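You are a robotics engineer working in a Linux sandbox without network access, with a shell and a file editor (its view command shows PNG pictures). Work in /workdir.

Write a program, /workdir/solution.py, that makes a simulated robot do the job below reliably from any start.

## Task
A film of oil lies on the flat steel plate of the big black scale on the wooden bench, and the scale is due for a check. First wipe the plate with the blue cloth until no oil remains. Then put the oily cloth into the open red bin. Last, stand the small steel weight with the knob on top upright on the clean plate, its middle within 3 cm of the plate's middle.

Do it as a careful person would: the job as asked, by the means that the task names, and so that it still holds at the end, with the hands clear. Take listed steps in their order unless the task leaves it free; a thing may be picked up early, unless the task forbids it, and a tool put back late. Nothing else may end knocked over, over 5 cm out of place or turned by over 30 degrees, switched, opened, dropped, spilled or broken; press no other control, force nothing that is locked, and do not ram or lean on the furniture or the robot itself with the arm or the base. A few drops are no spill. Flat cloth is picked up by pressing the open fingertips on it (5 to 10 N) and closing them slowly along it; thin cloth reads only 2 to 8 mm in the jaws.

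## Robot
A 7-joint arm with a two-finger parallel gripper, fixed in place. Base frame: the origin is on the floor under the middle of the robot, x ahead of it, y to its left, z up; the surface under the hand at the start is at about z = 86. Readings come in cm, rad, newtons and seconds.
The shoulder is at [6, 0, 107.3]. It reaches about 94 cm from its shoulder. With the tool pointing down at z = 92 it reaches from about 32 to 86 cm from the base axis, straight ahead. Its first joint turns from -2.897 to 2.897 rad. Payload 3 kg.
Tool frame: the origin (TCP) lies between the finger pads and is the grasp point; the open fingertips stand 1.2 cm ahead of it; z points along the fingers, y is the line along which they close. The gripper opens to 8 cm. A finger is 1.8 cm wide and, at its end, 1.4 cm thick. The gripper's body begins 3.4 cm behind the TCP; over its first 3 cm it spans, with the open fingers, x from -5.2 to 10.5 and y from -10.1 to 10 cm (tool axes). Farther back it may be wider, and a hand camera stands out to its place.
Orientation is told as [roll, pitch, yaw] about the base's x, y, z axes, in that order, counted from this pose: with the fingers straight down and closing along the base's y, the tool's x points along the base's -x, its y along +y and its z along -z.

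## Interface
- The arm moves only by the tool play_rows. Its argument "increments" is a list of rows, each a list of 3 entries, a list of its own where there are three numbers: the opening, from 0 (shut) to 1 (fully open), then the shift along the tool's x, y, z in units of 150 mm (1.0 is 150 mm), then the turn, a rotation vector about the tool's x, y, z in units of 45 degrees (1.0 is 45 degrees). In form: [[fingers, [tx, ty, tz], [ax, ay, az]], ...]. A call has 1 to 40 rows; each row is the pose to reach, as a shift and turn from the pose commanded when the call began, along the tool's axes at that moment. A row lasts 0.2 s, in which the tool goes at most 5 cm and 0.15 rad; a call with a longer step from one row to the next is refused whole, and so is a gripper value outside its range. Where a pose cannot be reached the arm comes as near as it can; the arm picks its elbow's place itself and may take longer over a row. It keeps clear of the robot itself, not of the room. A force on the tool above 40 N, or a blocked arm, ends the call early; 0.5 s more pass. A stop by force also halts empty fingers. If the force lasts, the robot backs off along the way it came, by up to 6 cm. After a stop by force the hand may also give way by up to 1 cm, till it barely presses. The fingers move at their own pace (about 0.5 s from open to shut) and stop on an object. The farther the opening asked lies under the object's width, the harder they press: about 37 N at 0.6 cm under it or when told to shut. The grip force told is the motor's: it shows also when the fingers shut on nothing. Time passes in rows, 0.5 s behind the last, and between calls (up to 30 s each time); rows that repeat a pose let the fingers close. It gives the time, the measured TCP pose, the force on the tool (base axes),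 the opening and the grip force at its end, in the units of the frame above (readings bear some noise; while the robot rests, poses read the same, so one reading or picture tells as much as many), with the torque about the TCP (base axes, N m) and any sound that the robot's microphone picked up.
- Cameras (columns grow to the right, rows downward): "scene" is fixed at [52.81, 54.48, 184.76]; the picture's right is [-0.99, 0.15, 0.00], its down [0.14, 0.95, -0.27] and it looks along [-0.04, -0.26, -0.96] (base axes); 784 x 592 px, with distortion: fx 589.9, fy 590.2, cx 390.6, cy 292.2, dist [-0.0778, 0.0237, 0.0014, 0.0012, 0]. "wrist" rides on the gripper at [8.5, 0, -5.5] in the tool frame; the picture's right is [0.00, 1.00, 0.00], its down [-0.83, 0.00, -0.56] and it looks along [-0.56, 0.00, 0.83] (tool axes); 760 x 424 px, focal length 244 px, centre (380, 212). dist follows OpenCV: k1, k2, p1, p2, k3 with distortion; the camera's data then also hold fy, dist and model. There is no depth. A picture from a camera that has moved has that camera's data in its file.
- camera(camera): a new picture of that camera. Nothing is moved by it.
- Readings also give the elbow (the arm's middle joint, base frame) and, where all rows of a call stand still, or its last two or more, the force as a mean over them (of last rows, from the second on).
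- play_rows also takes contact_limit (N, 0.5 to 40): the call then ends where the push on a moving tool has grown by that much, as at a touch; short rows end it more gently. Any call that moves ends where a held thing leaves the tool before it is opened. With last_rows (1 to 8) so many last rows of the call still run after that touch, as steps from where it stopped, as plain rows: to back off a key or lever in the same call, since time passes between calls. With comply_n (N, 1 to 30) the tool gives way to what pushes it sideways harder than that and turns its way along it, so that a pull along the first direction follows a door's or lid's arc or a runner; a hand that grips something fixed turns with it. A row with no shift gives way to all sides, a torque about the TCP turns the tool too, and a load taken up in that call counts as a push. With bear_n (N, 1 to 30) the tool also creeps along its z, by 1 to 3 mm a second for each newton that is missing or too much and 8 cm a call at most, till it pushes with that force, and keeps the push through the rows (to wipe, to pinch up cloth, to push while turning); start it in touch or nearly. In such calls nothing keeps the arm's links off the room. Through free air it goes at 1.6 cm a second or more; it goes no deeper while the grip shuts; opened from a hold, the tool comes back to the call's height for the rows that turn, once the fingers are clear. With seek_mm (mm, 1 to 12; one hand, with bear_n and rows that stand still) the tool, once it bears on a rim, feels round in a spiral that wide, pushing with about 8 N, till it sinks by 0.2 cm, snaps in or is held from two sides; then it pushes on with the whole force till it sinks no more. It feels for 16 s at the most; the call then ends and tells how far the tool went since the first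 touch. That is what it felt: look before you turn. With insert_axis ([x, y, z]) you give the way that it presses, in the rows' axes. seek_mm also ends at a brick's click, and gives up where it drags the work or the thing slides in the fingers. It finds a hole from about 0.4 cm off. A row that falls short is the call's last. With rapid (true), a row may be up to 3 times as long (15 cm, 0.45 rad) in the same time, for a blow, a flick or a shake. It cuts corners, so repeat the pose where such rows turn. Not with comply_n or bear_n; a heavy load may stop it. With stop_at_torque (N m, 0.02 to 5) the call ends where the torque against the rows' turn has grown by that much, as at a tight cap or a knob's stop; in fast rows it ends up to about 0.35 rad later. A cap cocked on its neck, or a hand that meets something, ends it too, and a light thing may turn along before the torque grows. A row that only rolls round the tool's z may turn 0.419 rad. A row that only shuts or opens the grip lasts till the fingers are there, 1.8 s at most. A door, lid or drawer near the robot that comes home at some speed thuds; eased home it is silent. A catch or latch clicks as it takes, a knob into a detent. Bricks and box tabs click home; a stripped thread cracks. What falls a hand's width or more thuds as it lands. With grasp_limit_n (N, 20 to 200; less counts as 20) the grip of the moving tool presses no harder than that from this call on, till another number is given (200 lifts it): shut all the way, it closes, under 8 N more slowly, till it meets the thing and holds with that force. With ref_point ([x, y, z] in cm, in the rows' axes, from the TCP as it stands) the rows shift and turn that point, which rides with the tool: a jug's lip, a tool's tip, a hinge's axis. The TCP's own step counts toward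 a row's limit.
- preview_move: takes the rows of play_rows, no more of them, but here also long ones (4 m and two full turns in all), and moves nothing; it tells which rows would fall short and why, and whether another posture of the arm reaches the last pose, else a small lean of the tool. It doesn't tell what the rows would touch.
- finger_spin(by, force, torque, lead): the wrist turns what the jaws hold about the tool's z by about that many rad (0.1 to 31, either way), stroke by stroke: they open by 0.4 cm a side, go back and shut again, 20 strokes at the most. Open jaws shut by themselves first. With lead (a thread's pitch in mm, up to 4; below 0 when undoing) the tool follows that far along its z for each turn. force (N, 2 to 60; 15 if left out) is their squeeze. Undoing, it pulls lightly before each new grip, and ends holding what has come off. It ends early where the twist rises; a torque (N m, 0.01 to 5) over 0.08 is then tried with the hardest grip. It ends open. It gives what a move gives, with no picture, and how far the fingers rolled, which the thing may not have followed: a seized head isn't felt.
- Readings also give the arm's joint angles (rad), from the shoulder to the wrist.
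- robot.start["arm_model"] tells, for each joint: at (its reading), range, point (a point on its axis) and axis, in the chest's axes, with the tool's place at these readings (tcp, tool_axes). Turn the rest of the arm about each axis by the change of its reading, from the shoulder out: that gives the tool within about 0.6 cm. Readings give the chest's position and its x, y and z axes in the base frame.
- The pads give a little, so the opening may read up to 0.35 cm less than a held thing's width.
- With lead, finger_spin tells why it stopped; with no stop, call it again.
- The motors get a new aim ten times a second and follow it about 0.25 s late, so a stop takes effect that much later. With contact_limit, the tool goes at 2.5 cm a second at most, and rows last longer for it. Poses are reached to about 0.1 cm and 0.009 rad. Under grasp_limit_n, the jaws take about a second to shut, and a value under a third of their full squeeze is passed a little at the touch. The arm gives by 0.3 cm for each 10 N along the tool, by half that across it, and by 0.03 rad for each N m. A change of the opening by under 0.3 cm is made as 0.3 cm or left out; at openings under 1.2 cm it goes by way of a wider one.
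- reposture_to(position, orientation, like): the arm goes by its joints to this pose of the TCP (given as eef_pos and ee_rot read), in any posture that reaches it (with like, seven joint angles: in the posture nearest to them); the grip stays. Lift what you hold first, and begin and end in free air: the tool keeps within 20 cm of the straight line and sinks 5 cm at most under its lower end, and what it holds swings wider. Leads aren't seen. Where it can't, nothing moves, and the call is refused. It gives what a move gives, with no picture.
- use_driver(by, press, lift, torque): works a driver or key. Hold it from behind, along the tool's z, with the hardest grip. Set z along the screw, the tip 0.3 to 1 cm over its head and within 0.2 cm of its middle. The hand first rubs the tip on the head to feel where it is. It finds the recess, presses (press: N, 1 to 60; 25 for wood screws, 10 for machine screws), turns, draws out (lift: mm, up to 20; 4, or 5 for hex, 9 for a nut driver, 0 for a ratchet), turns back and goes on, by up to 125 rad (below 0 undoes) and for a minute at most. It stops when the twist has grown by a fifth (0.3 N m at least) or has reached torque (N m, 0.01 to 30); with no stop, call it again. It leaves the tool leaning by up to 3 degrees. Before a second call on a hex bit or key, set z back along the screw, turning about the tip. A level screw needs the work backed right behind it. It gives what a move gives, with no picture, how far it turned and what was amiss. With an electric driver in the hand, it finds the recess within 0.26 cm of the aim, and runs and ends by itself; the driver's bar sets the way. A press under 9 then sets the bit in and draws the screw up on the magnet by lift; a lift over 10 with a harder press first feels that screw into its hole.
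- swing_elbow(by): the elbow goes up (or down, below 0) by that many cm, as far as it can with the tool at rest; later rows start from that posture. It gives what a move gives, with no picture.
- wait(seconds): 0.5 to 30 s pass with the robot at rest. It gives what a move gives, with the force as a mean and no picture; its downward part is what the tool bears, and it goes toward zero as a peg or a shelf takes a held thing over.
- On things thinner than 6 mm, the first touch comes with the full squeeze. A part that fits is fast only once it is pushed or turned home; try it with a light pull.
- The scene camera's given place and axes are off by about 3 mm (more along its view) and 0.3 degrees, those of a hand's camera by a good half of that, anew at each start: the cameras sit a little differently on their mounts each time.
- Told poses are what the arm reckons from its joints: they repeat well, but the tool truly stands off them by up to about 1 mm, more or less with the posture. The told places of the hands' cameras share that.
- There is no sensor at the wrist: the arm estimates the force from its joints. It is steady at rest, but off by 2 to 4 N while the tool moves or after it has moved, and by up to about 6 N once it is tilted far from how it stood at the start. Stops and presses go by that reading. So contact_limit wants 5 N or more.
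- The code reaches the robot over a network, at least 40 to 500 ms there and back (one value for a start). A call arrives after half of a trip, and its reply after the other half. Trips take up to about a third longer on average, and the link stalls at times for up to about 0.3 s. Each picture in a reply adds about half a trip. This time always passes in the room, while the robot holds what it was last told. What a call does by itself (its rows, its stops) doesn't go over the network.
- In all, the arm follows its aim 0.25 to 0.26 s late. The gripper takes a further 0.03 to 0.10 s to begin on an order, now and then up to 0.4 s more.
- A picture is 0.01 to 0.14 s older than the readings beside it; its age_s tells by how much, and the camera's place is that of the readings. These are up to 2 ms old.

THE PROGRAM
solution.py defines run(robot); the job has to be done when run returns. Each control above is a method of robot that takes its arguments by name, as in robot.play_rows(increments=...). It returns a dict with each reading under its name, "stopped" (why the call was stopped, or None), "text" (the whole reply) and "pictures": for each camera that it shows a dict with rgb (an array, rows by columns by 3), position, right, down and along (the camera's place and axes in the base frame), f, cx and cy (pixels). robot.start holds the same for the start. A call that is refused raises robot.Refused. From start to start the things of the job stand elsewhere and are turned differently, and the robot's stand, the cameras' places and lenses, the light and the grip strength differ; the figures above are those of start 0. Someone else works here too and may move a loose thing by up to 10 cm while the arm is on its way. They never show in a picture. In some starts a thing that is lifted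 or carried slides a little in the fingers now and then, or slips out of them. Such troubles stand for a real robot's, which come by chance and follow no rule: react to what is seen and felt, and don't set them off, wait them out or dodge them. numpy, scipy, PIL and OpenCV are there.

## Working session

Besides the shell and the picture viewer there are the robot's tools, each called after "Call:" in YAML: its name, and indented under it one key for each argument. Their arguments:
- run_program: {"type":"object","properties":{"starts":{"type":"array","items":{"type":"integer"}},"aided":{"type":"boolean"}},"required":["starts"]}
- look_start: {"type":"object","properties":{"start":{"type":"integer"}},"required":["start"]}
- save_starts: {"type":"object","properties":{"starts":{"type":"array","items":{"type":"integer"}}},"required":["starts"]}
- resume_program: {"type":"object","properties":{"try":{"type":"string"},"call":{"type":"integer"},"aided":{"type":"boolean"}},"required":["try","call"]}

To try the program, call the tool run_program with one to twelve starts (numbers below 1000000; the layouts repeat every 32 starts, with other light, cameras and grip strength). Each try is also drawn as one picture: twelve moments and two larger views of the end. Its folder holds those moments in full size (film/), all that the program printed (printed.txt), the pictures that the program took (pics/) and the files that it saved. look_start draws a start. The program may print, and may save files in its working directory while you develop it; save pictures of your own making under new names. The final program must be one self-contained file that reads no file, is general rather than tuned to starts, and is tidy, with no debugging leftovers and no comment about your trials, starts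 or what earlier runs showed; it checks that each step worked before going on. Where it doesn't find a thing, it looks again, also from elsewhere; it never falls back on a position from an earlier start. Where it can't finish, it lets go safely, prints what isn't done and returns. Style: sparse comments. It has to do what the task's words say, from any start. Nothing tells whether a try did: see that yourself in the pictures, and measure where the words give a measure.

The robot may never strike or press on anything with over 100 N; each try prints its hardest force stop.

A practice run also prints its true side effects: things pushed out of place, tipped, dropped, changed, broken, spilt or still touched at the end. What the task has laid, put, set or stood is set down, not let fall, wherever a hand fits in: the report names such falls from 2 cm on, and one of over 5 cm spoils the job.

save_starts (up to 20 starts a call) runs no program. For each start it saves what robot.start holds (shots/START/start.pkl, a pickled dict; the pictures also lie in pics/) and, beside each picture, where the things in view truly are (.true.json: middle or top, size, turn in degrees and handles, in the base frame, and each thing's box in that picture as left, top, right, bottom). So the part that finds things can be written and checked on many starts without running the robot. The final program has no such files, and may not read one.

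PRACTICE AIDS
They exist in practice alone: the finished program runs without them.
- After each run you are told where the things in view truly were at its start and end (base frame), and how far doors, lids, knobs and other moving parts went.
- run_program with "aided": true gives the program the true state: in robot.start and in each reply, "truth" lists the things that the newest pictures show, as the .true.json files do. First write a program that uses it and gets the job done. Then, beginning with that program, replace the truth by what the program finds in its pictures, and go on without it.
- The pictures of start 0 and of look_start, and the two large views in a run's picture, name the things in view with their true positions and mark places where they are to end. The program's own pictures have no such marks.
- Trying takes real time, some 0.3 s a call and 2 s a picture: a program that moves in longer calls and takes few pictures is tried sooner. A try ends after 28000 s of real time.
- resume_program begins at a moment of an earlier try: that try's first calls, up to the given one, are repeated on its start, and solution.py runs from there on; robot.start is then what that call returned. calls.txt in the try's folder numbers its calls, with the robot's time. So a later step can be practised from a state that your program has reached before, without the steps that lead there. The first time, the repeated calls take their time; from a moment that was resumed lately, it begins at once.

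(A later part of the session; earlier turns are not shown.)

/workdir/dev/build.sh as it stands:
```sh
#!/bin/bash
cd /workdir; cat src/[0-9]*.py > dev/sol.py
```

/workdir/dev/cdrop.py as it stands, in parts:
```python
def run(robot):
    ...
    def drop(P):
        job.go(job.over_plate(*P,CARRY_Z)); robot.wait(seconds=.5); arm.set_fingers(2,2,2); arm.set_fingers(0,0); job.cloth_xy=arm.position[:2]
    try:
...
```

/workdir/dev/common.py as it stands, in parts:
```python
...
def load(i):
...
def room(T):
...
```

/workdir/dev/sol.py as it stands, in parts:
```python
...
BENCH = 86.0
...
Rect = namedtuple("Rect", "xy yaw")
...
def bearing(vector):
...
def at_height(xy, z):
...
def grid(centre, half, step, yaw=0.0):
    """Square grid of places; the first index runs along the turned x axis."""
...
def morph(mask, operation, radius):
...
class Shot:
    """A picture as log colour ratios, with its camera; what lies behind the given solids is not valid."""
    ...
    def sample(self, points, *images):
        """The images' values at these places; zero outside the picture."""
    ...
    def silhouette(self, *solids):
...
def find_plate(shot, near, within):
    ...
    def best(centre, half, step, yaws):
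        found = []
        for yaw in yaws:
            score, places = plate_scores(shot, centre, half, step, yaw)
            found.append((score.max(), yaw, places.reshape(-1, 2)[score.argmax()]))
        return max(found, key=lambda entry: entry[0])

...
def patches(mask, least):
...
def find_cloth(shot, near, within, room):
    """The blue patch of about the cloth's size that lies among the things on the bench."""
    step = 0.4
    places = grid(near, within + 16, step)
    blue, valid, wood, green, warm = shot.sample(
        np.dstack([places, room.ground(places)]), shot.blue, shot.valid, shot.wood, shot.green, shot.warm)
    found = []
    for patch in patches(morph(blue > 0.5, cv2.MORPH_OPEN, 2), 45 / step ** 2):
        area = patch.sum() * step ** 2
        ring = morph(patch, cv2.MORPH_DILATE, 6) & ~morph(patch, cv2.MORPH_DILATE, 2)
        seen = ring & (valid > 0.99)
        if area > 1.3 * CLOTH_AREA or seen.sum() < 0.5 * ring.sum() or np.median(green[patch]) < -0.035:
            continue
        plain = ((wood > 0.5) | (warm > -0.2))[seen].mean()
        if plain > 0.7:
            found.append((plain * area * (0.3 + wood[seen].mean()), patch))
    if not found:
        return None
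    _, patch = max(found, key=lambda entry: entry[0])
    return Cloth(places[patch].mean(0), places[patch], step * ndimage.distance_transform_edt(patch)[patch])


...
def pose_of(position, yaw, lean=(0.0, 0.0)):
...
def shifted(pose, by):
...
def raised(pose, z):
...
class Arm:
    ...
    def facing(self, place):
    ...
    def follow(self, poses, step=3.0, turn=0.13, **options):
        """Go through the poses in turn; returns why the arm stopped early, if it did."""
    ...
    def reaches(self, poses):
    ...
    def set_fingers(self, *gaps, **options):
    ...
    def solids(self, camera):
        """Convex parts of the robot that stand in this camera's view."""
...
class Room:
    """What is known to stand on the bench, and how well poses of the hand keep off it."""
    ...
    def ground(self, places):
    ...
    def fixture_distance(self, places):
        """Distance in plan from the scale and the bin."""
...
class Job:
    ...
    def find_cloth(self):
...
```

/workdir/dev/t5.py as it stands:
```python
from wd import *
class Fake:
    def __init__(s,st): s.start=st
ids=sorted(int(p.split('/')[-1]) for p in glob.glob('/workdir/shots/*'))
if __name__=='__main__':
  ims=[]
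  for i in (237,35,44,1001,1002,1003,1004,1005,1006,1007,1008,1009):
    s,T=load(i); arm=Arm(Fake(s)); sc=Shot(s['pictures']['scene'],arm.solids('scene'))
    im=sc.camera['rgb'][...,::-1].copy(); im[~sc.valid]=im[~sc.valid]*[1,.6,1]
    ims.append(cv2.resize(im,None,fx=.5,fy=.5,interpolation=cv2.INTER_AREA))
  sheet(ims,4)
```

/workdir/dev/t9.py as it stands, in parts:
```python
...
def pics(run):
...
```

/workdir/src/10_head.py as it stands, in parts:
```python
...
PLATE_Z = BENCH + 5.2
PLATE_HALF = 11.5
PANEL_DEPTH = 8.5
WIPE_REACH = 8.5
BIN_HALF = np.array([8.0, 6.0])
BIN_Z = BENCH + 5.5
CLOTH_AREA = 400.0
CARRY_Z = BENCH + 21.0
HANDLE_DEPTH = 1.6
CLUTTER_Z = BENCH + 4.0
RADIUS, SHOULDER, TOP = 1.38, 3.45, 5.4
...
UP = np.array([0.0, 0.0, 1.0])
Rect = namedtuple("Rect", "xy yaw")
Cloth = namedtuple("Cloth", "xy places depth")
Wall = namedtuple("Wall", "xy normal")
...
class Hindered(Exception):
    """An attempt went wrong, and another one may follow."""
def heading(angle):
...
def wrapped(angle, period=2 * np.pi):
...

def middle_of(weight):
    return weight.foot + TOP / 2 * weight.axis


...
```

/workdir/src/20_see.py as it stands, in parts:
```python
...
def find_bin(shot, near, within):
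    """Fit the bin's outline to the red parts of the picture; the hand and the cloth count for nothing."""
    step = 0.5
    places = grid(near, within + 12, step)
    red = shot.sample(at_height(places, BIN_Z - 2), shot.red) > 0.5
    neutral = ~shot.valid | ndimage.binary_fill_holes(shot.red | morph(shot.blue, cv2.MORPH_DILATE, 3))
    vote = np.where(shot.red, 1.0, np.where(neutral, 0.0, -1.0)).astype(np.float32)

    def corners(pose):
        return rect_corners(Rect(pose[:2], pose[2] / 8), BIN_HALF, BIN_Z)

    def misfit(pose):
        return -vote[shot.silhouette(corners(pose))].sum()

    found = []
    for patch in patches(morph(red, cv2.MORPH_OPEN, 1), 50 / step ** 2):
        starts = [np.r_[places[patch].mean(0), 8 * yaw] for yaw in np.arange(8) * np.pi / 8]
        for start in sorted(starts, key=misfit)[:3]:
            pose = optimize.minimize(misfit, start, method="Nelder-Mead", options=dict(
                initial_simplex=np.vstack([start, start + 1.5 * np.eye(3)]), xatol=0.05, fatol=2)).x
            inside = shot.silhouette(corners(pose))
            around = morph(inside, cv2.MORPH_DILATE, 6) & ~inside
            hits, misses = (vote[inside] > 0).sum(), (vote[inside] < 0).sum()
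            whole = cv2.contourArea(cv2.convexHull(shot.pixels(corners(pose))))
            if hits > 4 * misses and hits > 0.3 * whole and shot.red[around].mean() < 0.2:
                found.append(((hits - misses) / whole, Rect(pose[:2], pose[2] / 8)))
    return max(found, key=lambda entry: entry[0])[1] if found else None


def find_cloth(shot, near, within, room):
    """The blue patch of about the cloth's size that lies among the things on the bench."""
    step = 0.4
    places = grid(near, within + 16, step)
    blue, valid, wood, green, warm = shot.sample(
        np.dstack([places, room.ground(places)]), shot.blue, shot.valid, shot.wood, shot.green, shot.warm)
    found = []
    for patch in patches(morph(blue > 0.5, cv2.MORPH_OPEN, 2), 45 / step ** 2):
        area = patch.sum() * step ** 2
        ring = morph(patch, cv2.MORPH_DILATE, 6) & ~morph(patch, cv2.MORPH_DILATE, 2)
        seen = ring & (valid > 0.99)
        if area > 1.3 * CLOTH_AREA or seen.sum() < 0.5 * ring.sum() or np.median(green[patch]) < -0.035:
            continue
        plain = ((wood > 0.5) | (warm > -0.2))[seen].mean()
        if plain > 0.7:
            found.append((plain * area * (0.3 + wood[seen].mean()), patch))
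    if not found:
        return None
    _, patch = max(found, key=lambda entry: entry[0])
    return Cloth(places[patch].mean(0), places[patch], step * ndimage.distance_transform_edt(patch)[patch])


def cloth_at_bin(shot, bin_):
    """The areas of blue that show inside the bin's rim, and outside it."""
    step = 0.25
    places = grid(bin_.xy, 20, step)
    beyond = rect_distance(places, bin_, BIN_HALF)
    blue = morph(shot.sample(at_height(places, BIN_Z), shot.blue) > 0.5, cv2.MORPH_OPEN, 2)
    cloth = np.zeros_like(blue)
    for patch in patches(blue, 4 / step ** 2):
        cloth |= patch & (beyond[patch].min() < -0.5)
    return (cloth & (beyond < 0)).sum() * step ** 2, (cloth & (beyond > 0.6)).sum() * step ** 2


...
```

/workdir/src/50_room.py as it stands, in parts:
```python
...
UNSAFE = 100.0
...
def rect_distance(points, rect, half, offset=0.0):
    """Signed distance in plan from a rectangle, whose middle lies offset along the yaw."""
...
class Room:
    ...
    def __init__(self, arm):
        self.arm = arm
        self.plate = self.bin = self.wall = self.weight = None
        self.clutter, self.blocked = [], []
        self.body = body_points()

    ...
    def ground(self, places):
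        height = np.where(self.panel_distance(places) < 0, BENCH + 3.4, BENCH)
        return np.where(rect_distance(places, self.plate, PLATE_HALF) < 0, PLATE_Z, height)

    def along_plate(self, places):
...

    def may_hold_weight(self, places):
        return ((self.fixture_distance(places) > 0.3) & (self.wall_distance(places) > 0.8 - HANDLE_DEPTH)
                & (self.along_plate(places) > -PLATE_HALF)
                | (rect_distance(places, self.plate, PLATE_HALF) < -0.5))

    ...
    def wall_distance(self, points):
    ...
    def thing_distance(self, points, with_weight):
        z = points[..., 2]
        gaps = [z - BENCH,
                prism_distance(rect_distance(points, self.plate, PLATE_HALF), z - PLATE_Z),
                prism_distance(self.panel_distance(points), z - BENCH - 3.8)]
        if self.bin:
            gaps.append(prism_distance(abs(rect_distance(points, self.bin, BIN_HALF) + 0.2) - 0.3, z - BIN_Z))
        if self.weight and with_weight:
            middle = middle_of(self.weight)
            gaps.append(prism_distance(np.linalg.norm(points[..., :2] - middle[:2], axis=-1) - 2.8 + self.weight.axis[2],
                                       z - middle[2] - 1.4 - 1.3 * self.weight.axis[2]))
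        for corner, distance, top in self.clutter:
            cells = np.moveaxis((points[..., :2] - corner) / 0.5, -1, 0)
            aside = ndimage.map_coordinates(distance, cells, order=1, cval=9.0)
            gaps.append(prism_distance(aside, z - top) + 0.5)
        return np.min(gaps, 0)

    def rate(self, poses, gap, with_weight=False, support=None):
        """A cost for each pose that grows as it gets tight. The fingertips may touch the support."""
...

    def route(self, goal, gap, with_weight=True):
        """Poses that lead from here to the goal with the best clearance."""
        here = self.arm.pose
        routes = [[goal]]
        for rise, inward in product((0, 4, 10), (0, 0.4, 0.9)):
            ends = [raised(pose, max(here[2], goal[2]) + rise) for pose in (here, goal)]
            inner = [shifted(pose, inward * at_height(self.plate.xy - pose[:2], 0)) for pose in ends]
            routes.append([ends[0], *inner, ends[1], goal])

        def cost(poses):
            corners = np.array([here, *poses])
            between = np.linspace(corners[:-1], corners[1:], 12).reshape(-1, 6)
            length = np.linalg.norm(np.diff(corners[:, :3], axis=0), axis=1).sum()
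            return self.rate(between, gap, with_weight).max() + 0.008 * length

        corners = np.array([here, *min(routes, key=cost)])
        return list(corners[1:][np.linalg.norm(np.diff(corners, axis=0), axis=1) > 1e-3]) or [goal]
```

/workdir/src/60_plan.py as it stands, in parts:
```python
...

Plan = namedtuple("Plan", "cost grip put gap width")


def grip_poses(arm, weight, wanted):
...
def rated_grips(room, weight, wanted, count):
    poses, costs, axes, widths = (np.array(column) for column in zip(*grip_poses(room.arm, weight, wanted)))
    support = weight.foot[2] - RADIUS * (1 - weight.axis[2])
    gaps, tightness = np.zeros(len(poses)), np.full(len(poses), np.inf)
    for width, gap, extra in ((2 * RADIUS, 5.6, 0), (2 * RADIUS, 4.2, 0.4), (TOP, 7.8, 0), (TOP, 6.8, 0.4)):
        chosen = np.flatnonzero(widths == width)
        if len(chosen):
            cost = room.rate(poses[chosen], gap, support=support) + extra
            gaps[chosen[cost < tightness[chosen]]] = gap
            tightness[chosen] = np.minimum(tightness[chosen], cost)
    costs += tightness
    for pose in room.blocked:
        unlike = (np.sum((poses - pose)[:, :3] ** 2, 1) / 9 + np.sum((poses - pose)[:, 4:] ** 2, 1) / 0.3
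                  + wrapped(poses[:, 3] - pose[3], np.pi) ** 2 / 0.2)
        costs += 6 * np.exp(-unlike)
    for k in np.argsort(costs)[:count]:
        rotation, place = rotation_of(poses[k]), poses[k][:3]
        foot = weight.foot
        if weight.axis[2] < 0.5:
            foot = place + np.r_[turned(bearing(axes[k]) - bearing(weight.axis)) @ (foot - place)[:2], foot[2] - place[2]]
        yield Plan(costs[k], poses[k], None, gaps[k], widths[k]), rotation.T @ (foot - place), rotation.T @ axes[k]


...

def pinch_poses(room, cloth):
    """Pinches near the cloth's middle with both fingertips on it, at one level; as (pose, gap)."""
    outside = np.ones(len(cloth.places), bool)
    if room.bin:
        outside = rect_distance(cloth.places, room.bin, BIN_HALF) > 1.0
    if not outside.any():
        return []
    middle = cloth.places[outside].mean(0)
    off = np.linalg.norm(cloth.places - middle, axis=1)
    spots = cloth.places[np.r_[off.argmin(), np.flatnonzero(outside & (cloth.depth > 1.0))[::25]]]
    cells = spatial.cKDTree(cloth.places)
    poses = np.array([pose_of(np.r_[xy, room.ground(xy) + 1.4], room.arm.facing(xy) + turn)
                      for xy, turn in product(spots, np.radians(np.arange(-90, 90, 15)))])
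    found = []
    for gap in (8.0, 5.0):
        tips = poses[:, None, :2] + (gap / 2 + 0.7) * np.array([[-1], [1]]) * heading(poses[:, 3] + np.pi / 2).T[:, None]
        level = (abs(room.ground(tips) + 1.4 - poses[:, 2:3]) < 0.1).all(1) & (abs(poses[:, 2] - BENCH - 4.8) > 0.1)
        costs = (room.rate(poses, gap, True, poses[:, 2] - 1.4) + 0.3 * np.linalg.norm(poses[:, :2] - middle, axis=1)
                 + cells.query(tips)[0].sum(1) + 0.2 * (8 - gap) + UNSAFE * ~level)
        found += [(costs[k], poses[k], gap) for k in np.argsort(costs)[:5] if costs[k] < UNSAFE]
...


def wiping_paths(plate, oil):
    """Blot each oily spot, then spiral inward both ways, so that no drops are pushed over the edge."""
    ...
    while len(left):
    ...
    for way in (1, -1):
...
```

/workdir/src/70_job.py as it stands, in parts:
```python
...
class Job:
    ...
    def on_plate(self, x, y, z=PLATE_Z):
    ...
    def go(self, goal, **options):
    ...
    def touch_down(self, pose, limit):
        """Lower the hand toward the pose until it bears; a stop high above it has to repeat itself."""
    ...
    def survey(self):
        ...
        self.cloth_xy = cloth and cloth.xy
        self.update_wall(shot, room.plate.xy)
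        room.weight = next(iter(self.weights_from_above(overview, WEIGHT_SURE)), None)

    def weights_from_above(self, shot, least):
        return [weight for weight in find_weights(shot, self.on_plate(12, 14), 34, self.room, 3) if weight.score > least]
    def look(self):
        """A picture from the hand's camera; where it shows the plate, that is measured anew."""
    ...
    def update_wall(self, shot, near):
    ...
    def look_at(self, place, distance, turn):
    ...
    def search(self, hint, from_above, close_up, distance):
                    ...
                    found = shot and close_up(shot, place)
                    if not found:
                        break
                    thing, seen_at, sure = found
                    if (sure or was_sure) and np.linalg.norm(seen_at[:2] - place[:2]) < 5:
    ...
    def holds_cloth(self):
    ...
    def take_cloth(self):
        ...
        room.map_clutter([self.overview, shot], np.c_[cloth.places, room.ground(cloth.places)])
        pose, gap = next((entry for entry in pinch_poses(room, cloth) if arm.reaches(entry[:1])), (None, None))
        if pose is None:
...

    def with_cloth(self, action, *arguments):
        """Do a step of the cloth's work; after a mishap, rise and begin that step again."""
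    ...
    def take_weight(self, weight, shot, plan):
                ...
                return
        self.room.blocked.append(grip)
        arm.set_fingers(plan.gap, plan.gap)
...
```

Call:
run_program:
  starts: [244,18,27,1]
  aided: true

```text
start 244: the program ran to its end; ended at 111 s after 72 calls; force stops 0; side effects: bench cloth was laid on the spill, not wiped over it; picture: runs/023_start244/film.png
truly, at the start (base frame, cm): microfiber cloth middle [53.2, 50.8, 86.1], its own corners [[43.4, 61.1, 86.2], [42.9, 41.6, 86.1], [62.1, 40.9, 86.1], [63.1, 60.5, 86.1]], 100% lying open; reject bin middle [31.7, 43.7, 88.7], turned -104.0 degrees; check weight middle [70.6, 57.0, 88.7], turned 50.0 degrees; postal scale pan top top [46.6, 21.0, 91.2], turned -90.0 degrees; postal scale tare button middle [31.3, 11.8, 89.1], slid to -0.0 (shut 0.0, open 0.2); postal scale pan middle [46.6, 21.0, 90.9], slid to 0.0 (shut -0.1, open 0.9); sensor housing middle [55.0, -10.0, 87.2], turned -107.0 degrees; postal scale middle [43.1, 20.5, 87.7], turned -90.0 degrees; insert press ram middle [80.0, 2.0, 113.6], slid to -0.0 (shut -0.2, open 7.2); insert press lever middle [80.9, -3.8, 124.7], turned to -0.0 degrees (shut 0.0, open 75.0); sensor housing middle [55.0, -17.0, 87.2], turned -101.0 degrees; postal scale power switch middle [31.1, 30.4, 89.2], turned to -9.0 degrees (shut -9.0, open 9.0)
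truly, at the end (base frame, cm): microfiber cloth middle [34.5, 33.7, 91.8], its own corners [[37.8, 36.0, 89.7], [39.0, 35.8, 86.1], [29.4, 35.9, 88.2], [32.1, 24.6, 89.0]], 29% lying open; reject bin middle [31.7, 43.7, 88.7], turned -104.0 degrees; check weight middle [70.6, 57.0, 88.7], turned 50.0 degrees; postal scale pan top top [46.6, 21.0, 91.2], turned -90.0 degrees; postal scale pan middle [46.6, 21.0, 90.9], slid to 0.0 (shut -0.1, open 0.9); postal scale middle [43.1, 20.5, 87.7], turned -90.0 degrees; postal scale tare button middle [31.3, 11.8, 89.1], slid to -0.0 (shut 0.0, open 0.2); magnifier lamp head middle [14.0, 60.4, 120.7], turned to 0.1 degrees (shut -45.0, open 45.0); color fan deck purple leaf middle [45.2, 67.3, 89.1], turned to 42.0 degrees (shut -80.0, open 80.0); color fan deck pink leaf middle [44.3, 68.2, 88.8], turned to 30.0 degrees (shut -80.0, open 80.0)
truly, parts that move: postal scale tare button slides from 0 (shut) to 2 (open) mm: -0 at the start, -0 to -0 on the way, -0 at the end; postal scale pan slides from -1 (shut) to 9 (open) mm: 0 at the start, 0 to 0.5 on the way, 0 at the end; insert press ram slides from -2 (shut) to 72 (open) mm: -0 at the start, -0 to -0 on the way, -0 at the end; insert press lever turns from 0 (shut) to 75 (open) degrees: -0 at the start, -0 to -0 on the way, -0 at the end; postal scale power switch turns from -9 (shut) to 9 (open) degrees: -9 at the start, -9 to -9 on the way, -9 at the end; insert press power switch turns from -9 (shut) to 9 (open) degrees: -9 at the start, -9 to -9 on the way, -9 at the end; color fan deck purple leaf turns from -80 (shut) to 80 (open) degrees: 42 at the start, 42 to 42 on the way, 42 at the end; color fan deck pink leaf turns from -80 (shut) to 80 (open)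 degrees: 30 at the start, 30 to 30 on the way, 30 at the end
drop 0 [0.32, 9.17] retaken after 18 s gap 0.59
drop 1 [-4.18, -0.09] retaken after 0 s gap 0.31
Trying again: the cloth cannot be reached
Trying again: the cloth cannot be reached
Trying again: the cloth cannot be reached
Trying again: the cloth cannot be reached
Trying again: the cloth is not where it was seen
Trying again: the cloth cannot be reached
Trying again: the cloth cannot be reached
FAILED the cloth could not be handled

start 18: the program ran to its end; ended at 120 s after 61 calls; force stops 0; side effects: bench cloth was laid on the spill, not wiped over it; picture: runs/023_start18/film.png
truly, at the start (base frame, cm): microfiber cloth middle [53.2, 50.8, 86.1], its own corners [[43.4, 61.1, 86.2], [42.9, 41.6, 86.1], [62.1, 40.9, 86.1], [63.1, 60.5, 86.1]], 100% lying open; reject bin middle [33.0, 47.4, 88.7], turned 61.0 degrees; check weight middle [75.3, 16.5, 88.7], turned 64.0 degrees; postal scale pan top top [46.6, 21.0, 91.2], turned -90.0 degrees; sensor housing middle [55.0, -10.0, 87.2], turned -107.0 degrees; sensor housing middle [55.0, -17.0, 87.2], turned -101.0 degrees; postal scale tare button middle [31.3, 11.8, 89.1], slid to -0.0 (shut 0.0, open 0.2); postal scale pan middle [46.6, 21.0, 90.9], slid to 0.0 (shut -0.1, open 0.9); idler wheel middle [55.0, -27.0, 86.8], turned -90.0 degrees; postal scale middle [43.1, 20.5, 87.7], turned -90.0 degrees; insert press ram middle [80.0, 2.0, 113.6], slid to -0.0 (shut -0.2, open 7.2); idler wheel middle [55.0, -33.5, 86.8], turned -90.0 degrees; insert press lever middle [80.9, -3.8, 124.7], turned to -0.0 degrees (shut 0.0, open 75.0); arbor press ram middle [80.0, -27.0, 110.7], slid to 0.0 (shut -0.2, open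 7.2); notebook middle [37.0, -40.0, 86.6], turned 0.0 degrees; insert press sliding jig middle [77.7, 2.0, 88.2], slid to 0.0 (shut 0.0, open 10.0)
truly, at the end (base frame, cm): microfiber cloth middle [33.3, 47.5, 88.6], its own corners [[34.6, 49.9, 86.7], [28.5, 49.7, 86.7], [34.1, 38.8, 88.0], [40.2, 48.9, 86.4]], 24% lying open; reject bin middle [33.0, 47.4, 88.7], turned 61.0 degrees; check weight middle [75.3, 16.5, 88.7], turned 64.0 degrees; postal scale pan top top [46.6, 21.0, 91.2], turned -90.0 degrees; postal scale pan middle [46.6, 21.0, 90.9], slid to 0.0 (shut -0.1, open 0.9); postal scale power switch middle [31.1, 30.4, 89.2], turned to -9.0 degrees (shut -9.0, open 9.0); postal scale middle [43.1, 20.5, 87.7], turned -90.0 degrees; postal scale tare button middle [31.3, 11.8, 89.1], slid to -0.0 (shut 0.0, open 0.2); color fan deck purple leaf middle [45.2, 67.3, 89.1], turned to 42.0 degrees (shut -80.0, open 80.0); magnifier lamp head middle [14.0, 60.4, 120.7], turned to 0.1 degrees (shut -45.0, open 45.0); color fan deck pink leaf middle [44.3, 68.2, 88.8], turned to 30.0 degrees (shut -80.0, open 80.0); color fan deck red leaf middle [43.6, 69.2, 88.4], turned to 18.0 degrees (shut -80.0, open 80.0); color fan deck orange leaf middle [43.1, 70.4, 88.1], turned to 6.0 degrees (shut -80.0, open 80.0); color fan deck yellow leaf middle [42.9, 71.6, 87.7], turned to -6.0 degrees (shut -80.0, open 80.0); color fan deck middle [43.0, 71.0, 87.8], turned -80.0 degrees; star knob middle [86.5, 36.5, 101.8], turned -6.0 degrees
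truly, parts that move: postal scale tare button slides from 0 (shut) to 2 (open) mm: -0 at the start, -0 to -0 on the way, -0 at the end; postal scale pan slides from -1 (shut) to 9 (open) mm: 0 at the start, 0 to 0.7 on the way, 0 at the end; insert press ram slides from -2 (shut) to 72 (open) mm: -0 at the start, -0 to -0 on the way, -0 at the end; insert press lever turns from 0 (shut) to 75 (open) degrees: -0 at the start, -0 to -0 on the way, -0 at the end; arbor press ram slides from -2 (shut) to 72 (open) mm: 0 at the start, 0 to 0 on the way, 0 at the end; insert press sliding jig slides from 0 (shut) to 100 (open) mm: 0 at the start, 0 to 0 on the way, 0 at the end; postal scale power switch turns from -9 (shut) to 9 (open) degrees: -9 at the start, -9 to -9 on the way, -9 at the end; insert press power switch turns from -9 (shut) to 9 (open) degrees: -9 at the start, -9 to -9 on the way, -9 at the end
drop 0 [-0.9, 13.74] retaken after 28 s gap 0.54
drop 1 [5.76, 5.39] retaken after 19 s gap 0.65
drop 2 [-8.31, 14.99] retaken after 0 s gap 0.46
rim 0 [0.85, -8.73] binned after 19 s

start 27: the program ran to its end; ended at 197 s after 88 calls; force stops 0; side effects: bench cloth was laid on the spill, not wiped over it; picture: runs/023_start27/film.png
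truly, at the start (base frame, cm): microfiber cloth middle [53.2, 50.8, 86.1], its own corners [[43.4, 61.1, 86.2], [42.9, 41.6, 86.1], [62.1, 40.9, 86.1], [63.1, 60.5, 86.1]], 100% lying open; reject bin middle [29.7, 57.1, 88.7], turned -86.0 degrees; check weight middle [67.4, 53.9, 88.7], turned 111.0 degrees; postal scale pan top top [46.6, 21.0, 91.2], turned -90.0 degrees; postal scale power switch middle [31.1, 30.4, 89.2], turned to -9.0 degrees (shut -9.0, open 9.0); postal scale tare button middle [31.3, 11.8, 89.1], slid to -0.0 (shut 0.0, open 0.2); postal scale pan middle [46.6, 21.0, 90.9], slid to 0.0 (shut -0.1, open 0.9); postal scale middle [43.1, 20.5, 87.7], turned -90.0 degrees; magnifier lamp head middle [14.0, 60.4, 120.7], turned to 0.1 degrees (shut -45.0, open 45.0)
truly, at the end (base frame, cm): microfiber cloth middle [30.3, 60.1, 88.1], its own corners [[26.7, 58.0, 86.4], [31.6, 62.1, 86.4], [24.2, 57.4, 86.4], [26.0, 54.9, 86.4]], 21% lying open; reject bin middle [29.7, 57.1, 88.7], turned -86.0 degrees; check weight middle [67.4, 53.9, 88.7], turned 111.0 degrees; postal scale pan top top [46.6, 21.0, 91.2], turned -90.0 degrees; postal scale power switch middle [31.1, 30.4, 89.2], turned to -9.0 degrees (shut -9.0, open 9.0); magnifier lamp head middle [14.0, 60.4, 120.7], turned to 0.1 degrees (shut -45.0, open 45.0); postal scale pan middle [46.6, 21.0, 90.9], slid to 0.0 (shut -0.1, open 0.9); color fan deck purple leaf middle [45.2, 67.3, 89.1], turned to 42.0 degrees (shut -80.0, open 80.0); postal scale middle [43.1, 20.5, 87.7], turned -90.0 degrees; color fan deck pink leaf middle [44.3, 68.2, 88.8], turned to 30.0 degrees (shut -80.0, open 80.0); color fan deck red leaf middle [43.6, 69.2, 88.4], turned to 18.0 degrees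 (shut -80.0, open 80.0); color fan deck orange leaf middle [43.1, 70.4, 88.1], turned to 6.0 degrees (shut -80.0, open 80.0); color fan deck yellow leaf middle [42.9, 71.6, 87.7], turned to -6.0 degrees (shut -80.0, open 80.0); color fan deck middle [43.0, 71.0, 87.8], turned -80.0 degrees; color fan deck green leaf middle [43.0, 72.9, 87.3], turned to -18.0 degrees (shut -80.0, open 80.0); color fan deck teal leaf middle [43.3, 74.1, 87.0], turned to -30.0 degrees (shut -80.0, open 80.0)
truly, parts that move: postal scale power switch turns from -9 (shut) to 9 (open) degrees: -9 at the start, -9 to -9 on the way, -9 at the end; postal scale tare button slides from 0 (shut) to 2 (open) mm: -0 at the start, -0 to -0 on the way, -0 at the end; postal scale pan slides from -1 (shut) to 9 (open) mm: 0 at the start, 0 to 0.5 on the way, 0 at the end; magnifier lamp head turns from -45 (shut) to 45 (open) degrees: 0.1 at the start, 0.1 to 0.1 on the way, 0.1 at the end; insert press ram slides from -2 (shut) to 72 (open) mm: -0 at the start, -0 to -0 on the way, -0 at the end; insert press power switch turns from -9 (shut) to 9 (open) degrees: -9 at the start, -9 to -9 on the way, -9 at the end; insert press sliding jig slides from 0 (shut) to 100 (open) mm: 0 at the start, 0 to 0 on the way, 0 at the end; color fan deck purple leaf turns from -80 (shut) to 80 (open) degrees: 42 at the start, 42 to 42 on the way, 42 at the end
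drop 0 [-2.07, 11.26] retaken after 33 s gap 0.61
drop 1 [2.96, -4.27] retaken after 24 s gap 0.65
drop 2 [-8.84, 5.19] retaken after 26 s gap 0.79
rim 0 [3.31, -7.55] binned after 54 s

start 1: the program ran to its end; ended at 145 s after 102 calls; force stops 0; side effects: bench cloth was laid on the spill, not wiped over it; picture: runs/023_start1/film.png
truly, at the start (base frame, cm): microfiber cloth middle [53.2, 55.8, 86.1], its own corners [[43.4, 66.1, 86.2], [42.9, 46.6, 86.1], [62.1, 45.9, 86.1], [63.1, 65.5, 86.1]], 100% lying open; reject bin middle [32.2, 59.8, 88.7], turned 27.0 degrees; check weight middle [66.0, 36.9, 88.7], turned -53.0 degrees; postal scale pan top top [46.6, 26.0, 91.2], turned -90.0 degrees; postal scale tare button middle [31.3, 16.8, 89.1], slid to -0.0 (shut 0.0, open 0.2); postal scale pan middle [46.6, 26.0, 90.9], slid to 0.0 (shut -0.1, open 0.9); postal scale middle [43.1, 25.5, 87.7], turned -90.0 degrees; postal scale power switch middle [31.1, 35.4, 89.2], turned to -9.0 degrees (shut -9.0, open 9.0); sensor housing middle [55.0, -5.0, 87.2], turned -107.0 degrees; sensor housing middle [55.0, -12.0, 87.2], turned -101.0 degrees; insert press ram middle [80.0, 7.0, 113.6], slid to -0.0 (shut -0.2, open 7.2)
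truly, at the end (base frame, cm): microfiber cloth middle [35.0, 41.3, 87.9], its own corners [[33.0, 37.0, 86.1], [45.8, 40.0, 86.2], [31.3, 35.8, 91.1], [31.3, 36.2, 91.2]], 30% lying open; reject bin middle [32.2, 59.8, 88.7], turned 27.0 degrees; check weight middle [66.0, 36.9, 88.7], turned -53.0 degrees; postal scale pan top top [46.6, 26.0, 91.2], turned -90.0 degrees; sensor housing middle [55.0, -5.0, 87.2], turned -107.0 degrees; sensor housing middle [55.0, -12.0, 87.2], turned -101.0 degrees; insert press ram middle [80.0, 7.0, 113.6], slid to -0.0 (shut -0.2, open 7.2); postal scale pan middle [46.6, 26.0, 90.9], slid to -0.0 (shut -0.1, open 0.9); postal scale tare button middle [31.3, 16.8, 89.1], slid to -0.0 (shut 0.0, open 0.2); postal scale middle [43.1, 25.5, 87.7], turned -90.0 degrees; insert press lever middle [80.9, 1.2, 124.7], turned to -0.0 degrees (shut 0.0, open 75.0); insert press sliding jig middle [77.7, 7.0, 88.2], slid to 0.0 (shut 0.0, open 10.0); idler wheel middle [55.0, -22.0, 86.8], turned -90.0 degrees; insert press power switch middle [80.6, 18.5, 90.8], turned to -9.0 degrees (shut -9.0, open 9.0); arbor press ram middle [80.0, -22.0, 110.7], slid to 0.0 (shut -0.2, open 7.2); postal scale power switch middle [31.1, 35.4, 89.2], turned to -9.0 degrees (shut -9.0, open 9.0)
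truly, parts that move: postal scale tare button slides from 0 (shut) to 2 (open) mm: -0 at the start, -0 to -0 on the way, -0 at the end; postal scale pan slides from -1 (shut) to 9 (open) mm: 0 at the start, 0 to 0.5 on the way, -0 at the end; postal scale power switch turns from -9 (shut) to 9 (open) degrees: -9 at the start, -9 to -9 on the way, -9 at the end; insert press ram slides from -2 (shut) to 72 (open) mm: -0 at the start, -0 to -0 on the way, -0 at the end; insert press power switch turns from -9 (shut) to 9 (open) degrees: -9 at the start, -9 to -9 on the way, -9 at the end; insert press sliding jig slides from 0 (shut) to 100 (open) mm: 0 at the start, 0 to 0 on the way, 0 at the end; color fan deck purple leaf turns from -80 (shut) to 80 (open) degrees: 42 at the start, 42 to 42 on the way, 42 at the end; color fan deck pink leaf turns from -80 (shut) to 80 (open) degrees: 30 at the start, 30 to 30 on the way, 30 at the end
drop 0 [5.47, 11.1] retaken after 25 s gap 0.65
drop 1 [4.64, -5.91] retaken after 19 s gap 0.49
FAILED the cloth was not found
```

```bash
cd /workdir; ls runs/023_start1/pics/*.png | tail -28 | xargs -n1 basename | tr '\n' ' '; echo; ls runs/023_start244/pics/*.png | tail -18| xargs -n1 basename | tr '\n' ' '; awk '/# DROP 2/{c=1} c' runs/023_start244/trace.txt | grep 'cloth' | tr '\n' ' '; a=$(ls runs/023_start1/pics/*wrist.png | tail -20 | head -1); b=$(ls runs/023_start1/pics/*scene.png | tail -1); c=$(ls runs/023_start244/pics/*wrist.png | tail -1); python - $a $b $c runs/023_start244/film/11* <<'E'
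import sys,cv2,numpy as np
ims=[cv2.resize(cv2.imread(f),(700,460)) for f in sys.argv[1:]]
cv2.imwrite('/workdir/out/a.png',np.vstack([np.hstack(ims[:2]),np.hstack(ims[2:])]))
E
```

```text
000_scene.png 000_wrist.png 002_wrist.png 006_wrist.png 010_wrist.png 025_wrist.png 029_wrist.png 032_wrist.png 048_wrist.png 051_wrist.png 066_wrist.png 069_scene.png 072_wrist.png 076_wrist.png 079_wrist.png 083_wrist.png 086_wrist.png 089_wrist.png 093_wrist.png 096_wrist.png 099_scene.png 102_wrist.png 106_wrist.png 109_wrist.png 112_wrist.png 116_wrist.png 119_wrist.png 122_wrist.png 
000_scene.png 000_wrist.png 002_wrist.png 006_wrist.png 010_wrist.png 026_wrist.png 029_wrist.png 050_wrist.png 054_wrist.png 059_wrist.png 063_wrist.png 068_wrist.png 071_wrist.png 076_wrist.png 079_scene.png 082_wrist.png 087_wrist.png # find_cloth ([33.77, 33.55], 91.04) # find_cloth ([33.7, 33.66], 88.8) # find_cloth ([33.68, 33.3], 86.4) # find_cloth ([33.63, 33.25], 84.8) # find_cloth ([33.8, 33.5], 90.56) # find_cloth None # find_cloth ([33.91, 33.56], 83.2) # find_cloth ([33.85, 33.54], 89.92) # find_cloth ([33.86, 33.31], 86.72) 
```

View /workdir/out/a.png

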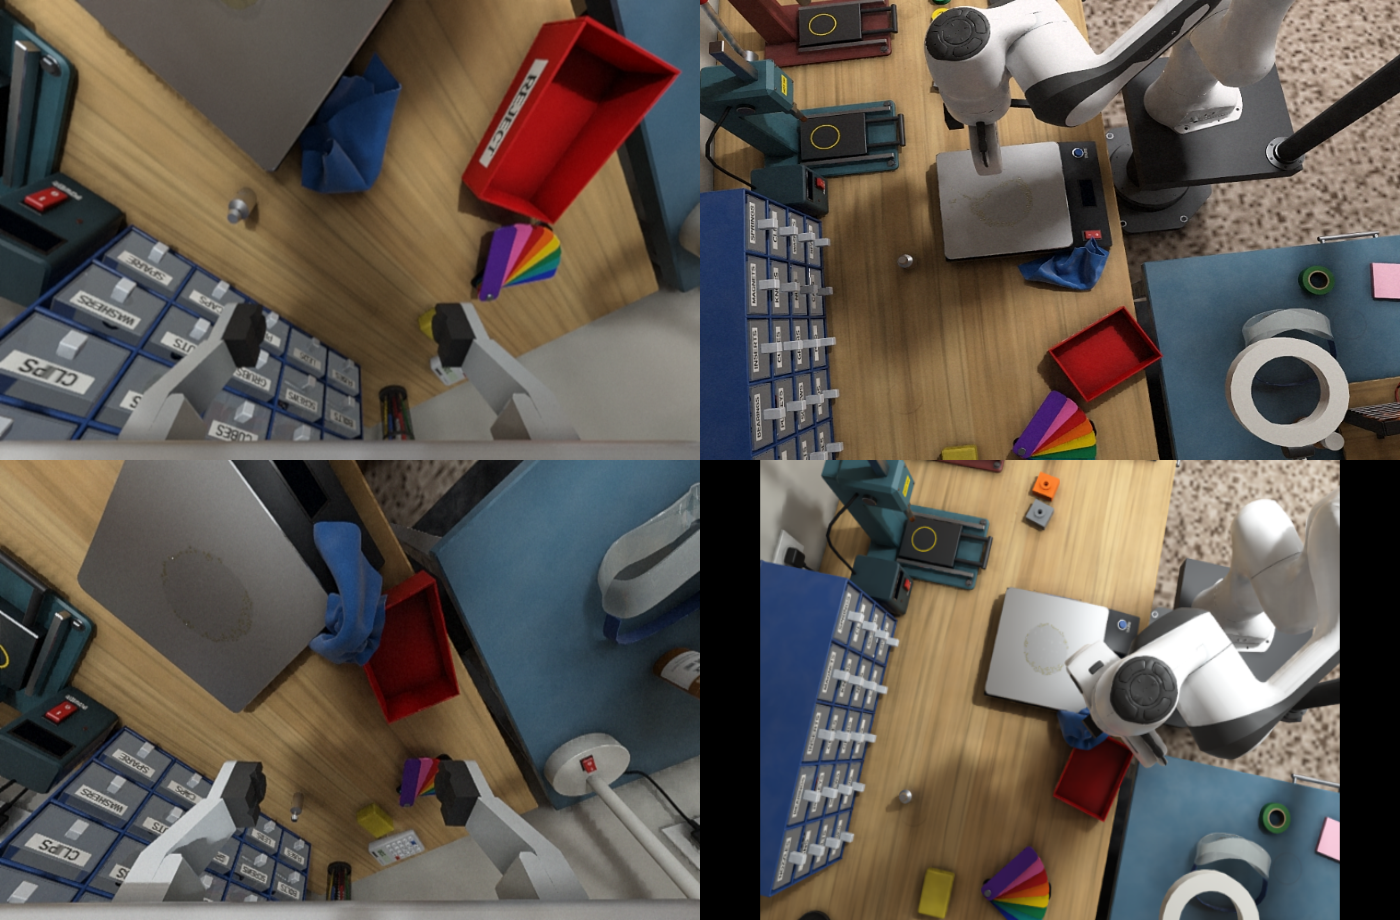

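```bash
cd /workdir/dev; python - <<'E'
from t9 import *
P=pics('023_start1'); s,T=load(1); arm=Arm(Fake(s)); r=Room(arm); r.plate=Rect(np.array([46.6,26.]),0.)
for k in range(len(P)-20,len(P),2):
    shot=Shot(P[k]['pic'],P[k]['solids']); step=.4
    places=grid(np.array([35,41.]),30,step)
    blue, valid, wood, green, warm = shot.sample(np.dstack([places, r.ground(places)]), shot.blue, shot.valid, shot.wood, shot.green, shot.warm)
    for patch in patches(morph(blue > 0.5, cv2.MORPH_OPEN, 2), 15 / step ** 2):
        if np.linalg.norm(places[patch].mean(0)-[35,41])>8: continue
        ring = morph(patch, cv2.MORPH_DILATE, 6) & ~morph(patch, cv2.MORPH_DILATE, 2); seen = ring & (valid > 0.99)
        print(k,round(patch.sum()*.16),round(seen.sum()/ring.sum(),2),round(float(np.median(green[patch])),3),round(((wood > 0.5) | (warm > -0.2))[seen].mean(),2),round(shot.wood_warm,2),round(float(np.median(warm[patch])),2))
E
```

```text
8 22 1.0 -0.011 0.65 0.59 -0.93
8 36 1.0 0.013 0.66 0.59 -1.07
10 26 1.0 -0.003 0.66 0.59 -0.95
10 41 1.0 0.016 0.61 0.59 -1.08
18 16 1.0 0.0 0.58 0.64 -0.9
18 58 1.0 0.014 0.79 0.64 -1.08
24 20 1.0 -0.003 0.59 0.58 -0.91
24 41 1.0 0.003 0.81 0.58 -1.03
```

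```bash
cd /workdir; cp dev/sol.py dev/sol_old.py; python - <<'E'
p='src/20_see.py'; s=open(p).read()
s=s.replace('''    found = []
    for patch in patches(morph(blue > 0.5, cv2.MORPH_OPEN, 2), 45 / step ** 2):''','''    blue = morph(morph(morph(blue > 0.5, cv2.MORPH_OPEN, 1), cv2.MORPH_CLOSE, 2), cv2.MORPH_OPEN, 2)
    bare = (wood > 0.5) | (warm > -0.2) | (room.fixture_distance(places) < 1.5)
    found = []
    for patch in patches(blue, 35 / step ** 2):''')
s=s.replace("        plain = ((wood > 0.5) | (warm > -0.2))[seen].mean()\n","        plain = bare[seen].mean()\n")
open(p,'w').write(s)
E
bash dev/build.sh; cd dev; cat > t10.py <<'E'
from t9 import *
import sol_old
P=pics('023_start1'); s,T=load(1); arm=Arm(Fake(s)); r=Room(arm); r.plate=Rect(np.array([46.6,26.]),0.)
for k in range(len(P)-20,len(P),2):
    shot=Shot(P[k]['pic'],P[k]['solids']); c=find_cloth(shot,np.array([35,41.]),14,r); print(k,c and (c.xy.round(1).tolist(),len(c.places)*.16),end='; ')
n={}
for i in ids[::2]:
    s,T=load(i); arm=Arm(Fake(s)); o,R=room(T); r=Room(arm); r.plate=Rect(o,bearing(R[:,0])); cx=o+R@[6.6,29.8]
    for cam in ('scene','wrist'):
        sh=Shot(s['pictures'][cam],arm.solids(cam))
        if cam=='scene':
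            c=find_cloth(sh,o,45,r)
            if c is None or np.linalg.norm(c.xy-cx)>2.5: print('miss',i)
        sh.blue&=~sh.silhouette(at_height(grid(cx,12,12,r.plate.yaw).reshape(-1,2),BENCH))
        for name,f in (('old',sol_old.find_cloth),('new',find_cloth)):
            c=f(sh,o,45,r)
            if c: n.setdefault((name,cam),[]).append((i,((c.xy-o)@R).round().tolist(),round(len(c.places)*.16)))
print()
for k,v in n.items(): print(k,len(v),v[:14])
E
python t10.py
```

```text
6 ([53.5, 19.6], 130.72); 8 ([36.4, 41.9], 87.36); 10 ([36.5, 41.8], 89.12); 12 None; 14 None; 16 None; 18 ([36.2, 41.5], 92.32000000000001); 20 None; 22 None; 24 ([38.7, 43.4], 47.68); 
('old', 'scene') 6 [(22, [56.0, 18.0], 470), (237, [57.0, 28.0], 504), (1030, [51.0, 27.0], 296), (1082, [61.0, 5.0], 89), (1084, [51.0, -1.0], 424), (1086, [56.0, 23.0], 451)]
('new', 'scene') 6 [(22, [56.0, 18.0], 475), (237, [57.0, 29.0], 506), (1030, [51.0, 27.0], 299), (1082, [61.0, 5.0], 91), (1084, [51.0, -1.0], 425), (1086, [56.0, 23.0], 454)]
```

```bash
cd /workdir; python - <<'E'
p='src/20_see.py'; s=open(p).read()
old=s[s.index("        area = patch.sum() * step ** 2\n        ring"):s.index("    if not found:\n        return None\n    _, patch")]
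new='''        area, xy = patch.sum() * step ** 2, places[patch].mean(0)
        ring = morph(patch, cv2.MORPH_DILATE, 6) & ~morph(patch, cv2.MORPH_DILATE, 2)
        seen = ring & (valid > 0.99)
        if (area < 1.3 * CLOTH_AREA and np.median(green[patch]) > -0.035 and room.may_be_reached(xy)
                and seen.sum() > 0.5 * ring.sum() and bare[seen].mean() > 0.7):
            found.append((bare[seen].mean() * area * (0.3 + wood[seen].mean()), Cloth(
                xy, places[patch], step * ndimage.distance_transform_edt(patch)[patch], area < 0.6 * CLOTH_AREA)))
'''
s=s.replace(old,new)
old=s[s.index("    if not found:\n        return None\n    _, patch"):s.index("def cloth_at_bin")]
s=s.replace(old,"    return best_of(found)\n\n\n")
s=s.replace("    return max(found, key=lambda entry: entry[0])[1] if found else None\n","    return best_of(found)\n")
open(p,'w').write(s)

p='src/10_head.py'; s=open(p).read()
s=s.replace('Cloth = namedtuple("Cloth", "xy places depth")','Cloth = namedtuple("Cloth", "xy places depth crumpled")')
s=s.replace('''def middle_of(weight):''','''def best_of(scored):
    return max(scored, key=lambda entry: entry[0])[1] if scored else None


def middle_of(weight):''')
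s=s.replace("CARRY_Z = BENCH + 21.0\n","CARRY_Z = BENCH + 21.0\nREACH = 85.0\n")
open(p,'w').write(s)

p='src/50_room.py'; s=open(p).read()
s=s.replace('''    def may_hold_weight(self, places):
        return ((self.fixture_distance(places) > 0.3) & (self.wall_distance(places) > 0.8 - HANDLE_DEPTH)
                & (self.along_plate(places) > -PLATE_HALF)
''','''    def may_be_reached(self, places):
        return ((np.linalg.norm(places - self.arm.shoulder[:2], axis=-1) < REACH + 10)
                & (self.wall_distance(places) > 0.8 - HANDLE_DEPTH))

    def may_hold_weight(self, places):
        return ((self.fixture_distance(places) > 0.3) & self.may_be_reached(places)
                & (self.along_plate(places) > -PLATE_HALF)
'''.replace("REACH + 10","REACH"))
s=s.replace('''    def route(self, goal''','''    def like_failed(self, poses):
        """A cost for grips that resemble one that has failed."""
        cost = np.zeros(len(poses))
        for change in (poses - pose for pose in self.failed):
            change[:, 3] = wrapped(change[:, 3], np.pi)
            cost += 6 * np.exp(-np.sum((change / [3, 3, 3, 0.45, 0.55, 0.55]) ** 2, 1))
        return cost

    def route(self, goal''')
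s=s.replace("self.clutter, self.blocked = [], []","self.clutter, self.failed = [], []")
open(p,'w').write(s)

p='src/60_plan.py'; s=open(p).read()
old=s[s.index("    costs += tightness\n"):s.index("    for k in np.argsort(costs)[:count]:")]
s=s.replace(old,"    costs += tightness + room.like_failed(poses)\n")
s=s.replace('''Plan = namedtuple("Plan", "cost grip put gap width")
''','''Plan = namedtuple("Plan", "cost grip put gap width")
Pinch = namedtuple("Pinch", "cost pose gap press")
''')
old=s[s.index("def pinch_poses(room, cloth):"):s.index("def wiping_paths")]
new='''def pinches(room, cloth):
    """Ways to take the cloth near its middle, the best first.

    The fingertips press on it where it lies level; else they close round the heap, as low as they can go.
    """
    middle = np.linalg.norm(cloth.places - cloth.xy, axis=1).argmin()
    spots = cloth.places[np.r_[middle, np.flatnonzero(cloth.depth > 1.0)[::25]]]
    poses = np.array([pose_of(np.r_[xy, room.ground(xy) + 1.4], room.arm.facing(xy) + turn)
                      for xy, turn in product(spots, np.radians(np.arange(-90, 90, 15)))])
    floors, across = poses[:, 2] - 1.4, heading(poses[:, 3] + np.pi / 2).T
    off_middle = 0.3 * np.linalg.norm(poses[:, :2] - cloth.xy, axis=1)
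    found = []

    def offer(poses, costs, gap, press):
        costs = costs + off_middle + 0.2 * (8 - gap) + room.like_failed(poses)
        found.extend(Pinch(costs[k], poses[k], gap, press) for k in np.argsort(costs)[:4] if costs[k] < UNSAFE)

    for gap in (8.0, 5.0):
        tips = poses[:, None, :2] + (gap / 2 + 0.7) * np.stack([-across, across], 1)
        level = (room.ground(tips) == floors[:, None]).all(1) & (abs(floors - PANEL_Z) > 0.1)
        if room.bin:
            level &= rect_distance(poses, room.bin, BIN_HALF) > 1.0
        off_cloth = spatial.cKDTree(cloth.places).query(tips)[0].sum(1)
        offer(poses, room.rate(poses, gap, True, floors) + off_cloth + UNSAFE * ~level, gap, True)
        for z in np.arange(BENCH + 2, PLATE_Z + 3, 0.7) if cloth.crumpled else ():
            heaps = poses.copy()
            heaps[:, 2] = z
            closing = np.max([room.rate(heaps, width, True) for width in (gap, gap / 2, 0)], 0)
            offer(heaps, closing + 1.5 + 0.6 * abs(z - floors), gap, False)
    return sorted(found, key=lambda entry: entry.cost)[:10]


'''
s=s.replace(old,new)
open(p,'w').write(s)

for p in ('src/10_head.py','src/50_room.py'):
    s=open(p).read()
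    s=s.replace("PANEL_DEPTH = 8.5\n","PANEL_DEPTH = 8.5\nPANEL_Z = BENCH + 3.4\n").replace("< 0, BENCH + 3.4, BENCH)","< 0, PANEL_Z, BENCH)").replace("z - BENCH - 3.8)","z - PANEL_Z - 0.4)")
    open(p,'w').write(s)

p='src/70_job.py'; s=open(p).read()
old=s[s.index("        pose, gap = next((entry for entry in pinch_poses"):s.index("    def with_cloth")]
new='''        pinch = next((entry for entry in pinches(room, cloth) if arm.reaches([entry.pose])), None)
        if pinch is None:
            raise Hindered("the cloth cannot be reached")
        _, pose, gap, press = pinch
        arm.opening = gap / 8
        self.go(shifted(pose, 10 * UP))
        near = self.look()
        blue, valid = near.sample(np.c_[cloth.places, room.ground(cloth.places)], near.blue, near.valid)
        if blue.sum() < (0.4 if cloth.crumpled else 0.8) * valid.sum():
            raise Hindered("the cloth is not where it was seen")
        arm.follow([shifted(pose, (3 if press else 6) * UP)], step=2.0)
        if press:
            self.touch_down(pose, 6)
            arm.set_fingers(*[gap] * 4, bear_n=7)
            arm.set_fingers(*np.linspace(gap, 0, 14), 0, 0, bear_n=7)
        else:
            arm.follow([pose], step=0.5, contact_limit=6)
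            arm.set_fingers(*np.linspace(gap, 0, 8), 0, 0)
        arm.follow([raised(arm.pose, max(CARRY_Z, pose[2] + 16))], step=2.5)
        if not self.holds_cloth():
            room.failed.append(pose)
            raise Hindered("the cloth did not stay in the fingers")

'''
s=s.replace(old,new)
s=s.replace("self.room.blocked.append(grip)","self.room.failed.append(grip)")
s=s.replace('''        self.update_wall(shot, room.plate.xy)
        room.weight = next(''','''        self.update_wall(shot, room.plate.xy)
        if room.wall is None:
            self.look_at(self.on_plate(20, 18), 32, 0.0)
        room.weight = next(''')
open(p,'w').write(s)
E
bash dev/build.sh; cd dev; python - <<'E'
from t5 import *
m=0
for i in ids:
    s,T=load(i); arm=Arm(Fake(s)); w=T.get('check weight')
    if w: m=max(m,np.linalg.norm(np.array(w['centre'][:2])-arm.shoulder[:2]))
print('farthest weight',m, arm.length, arm.wrist_back, arm.wrist_aside)
E
```

```text
farthest weight 90.3530879383765 71.93131316402875 20.690573999999998 8.801120973341973
```

```bash
cd /workdir; python - <<'E'
p='src/50_room.py'; s=open(p).read()
old=s[s.index("    def may_be_reached("):s.index("                & (self.along_plate(places) > -PLATE_HALF)")]
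new='''    def may_hold_cloth(self, xy):
        return np.linalg.norm(xy - self.arm.shoulder[:2]) < PINCH_REACH and self.wall_distance(xy) > 0

    def may_hold_weight(self, places):
        return ((self.fixture_distance(places) > 0.3) & (self.wall_distance(places) > 0.8 - HANDLE_DEPTH)
'''
s=s.replace(old,new); open(p,'w').write(s)
p='src/20_see.py'; s=open(p).read(); s=s.replace("room.may_be_reached(xy)","room.may_hold_cloth(xy)"); open(p,'w').write(s)
p='src/10_head.py'; s=open(p).read(); s=s.replace("\nREACH = 85.0\n","\nPINCH_REACH = 87.0\n"); open(p,'w').write(s)
E
bash dev/build.sh; cd dev; python - <<'E'
from t5 import *
print(max(np.linalg.norm(room(T)[0]+room(T)[1]@[6.6,29.8]-Arm(Fake(s)).shoulder[:2]) for s,T in map(load,ids)))
E
cd ..; sed -i 's/arm.set_fingers(2,2,2); arm.set_fingers(0,0)/arm.set_fingers(4,4,4); arm.set_fingers(0,0)/' dev/cdrop.py
(cat dev/sol.py; echo "SEED=1; RIMS=1; PLACES=lambda r:[(r.uniform(-3,6),r.uniform(9,15)),(r.uniform(-11,-7),r.uniform(10,16)),(r.uniform(-11,-7),r.uniform(5,16))]"; cat dev/cdrop.py) > solution.py
```

```text
76.43821557310191
```

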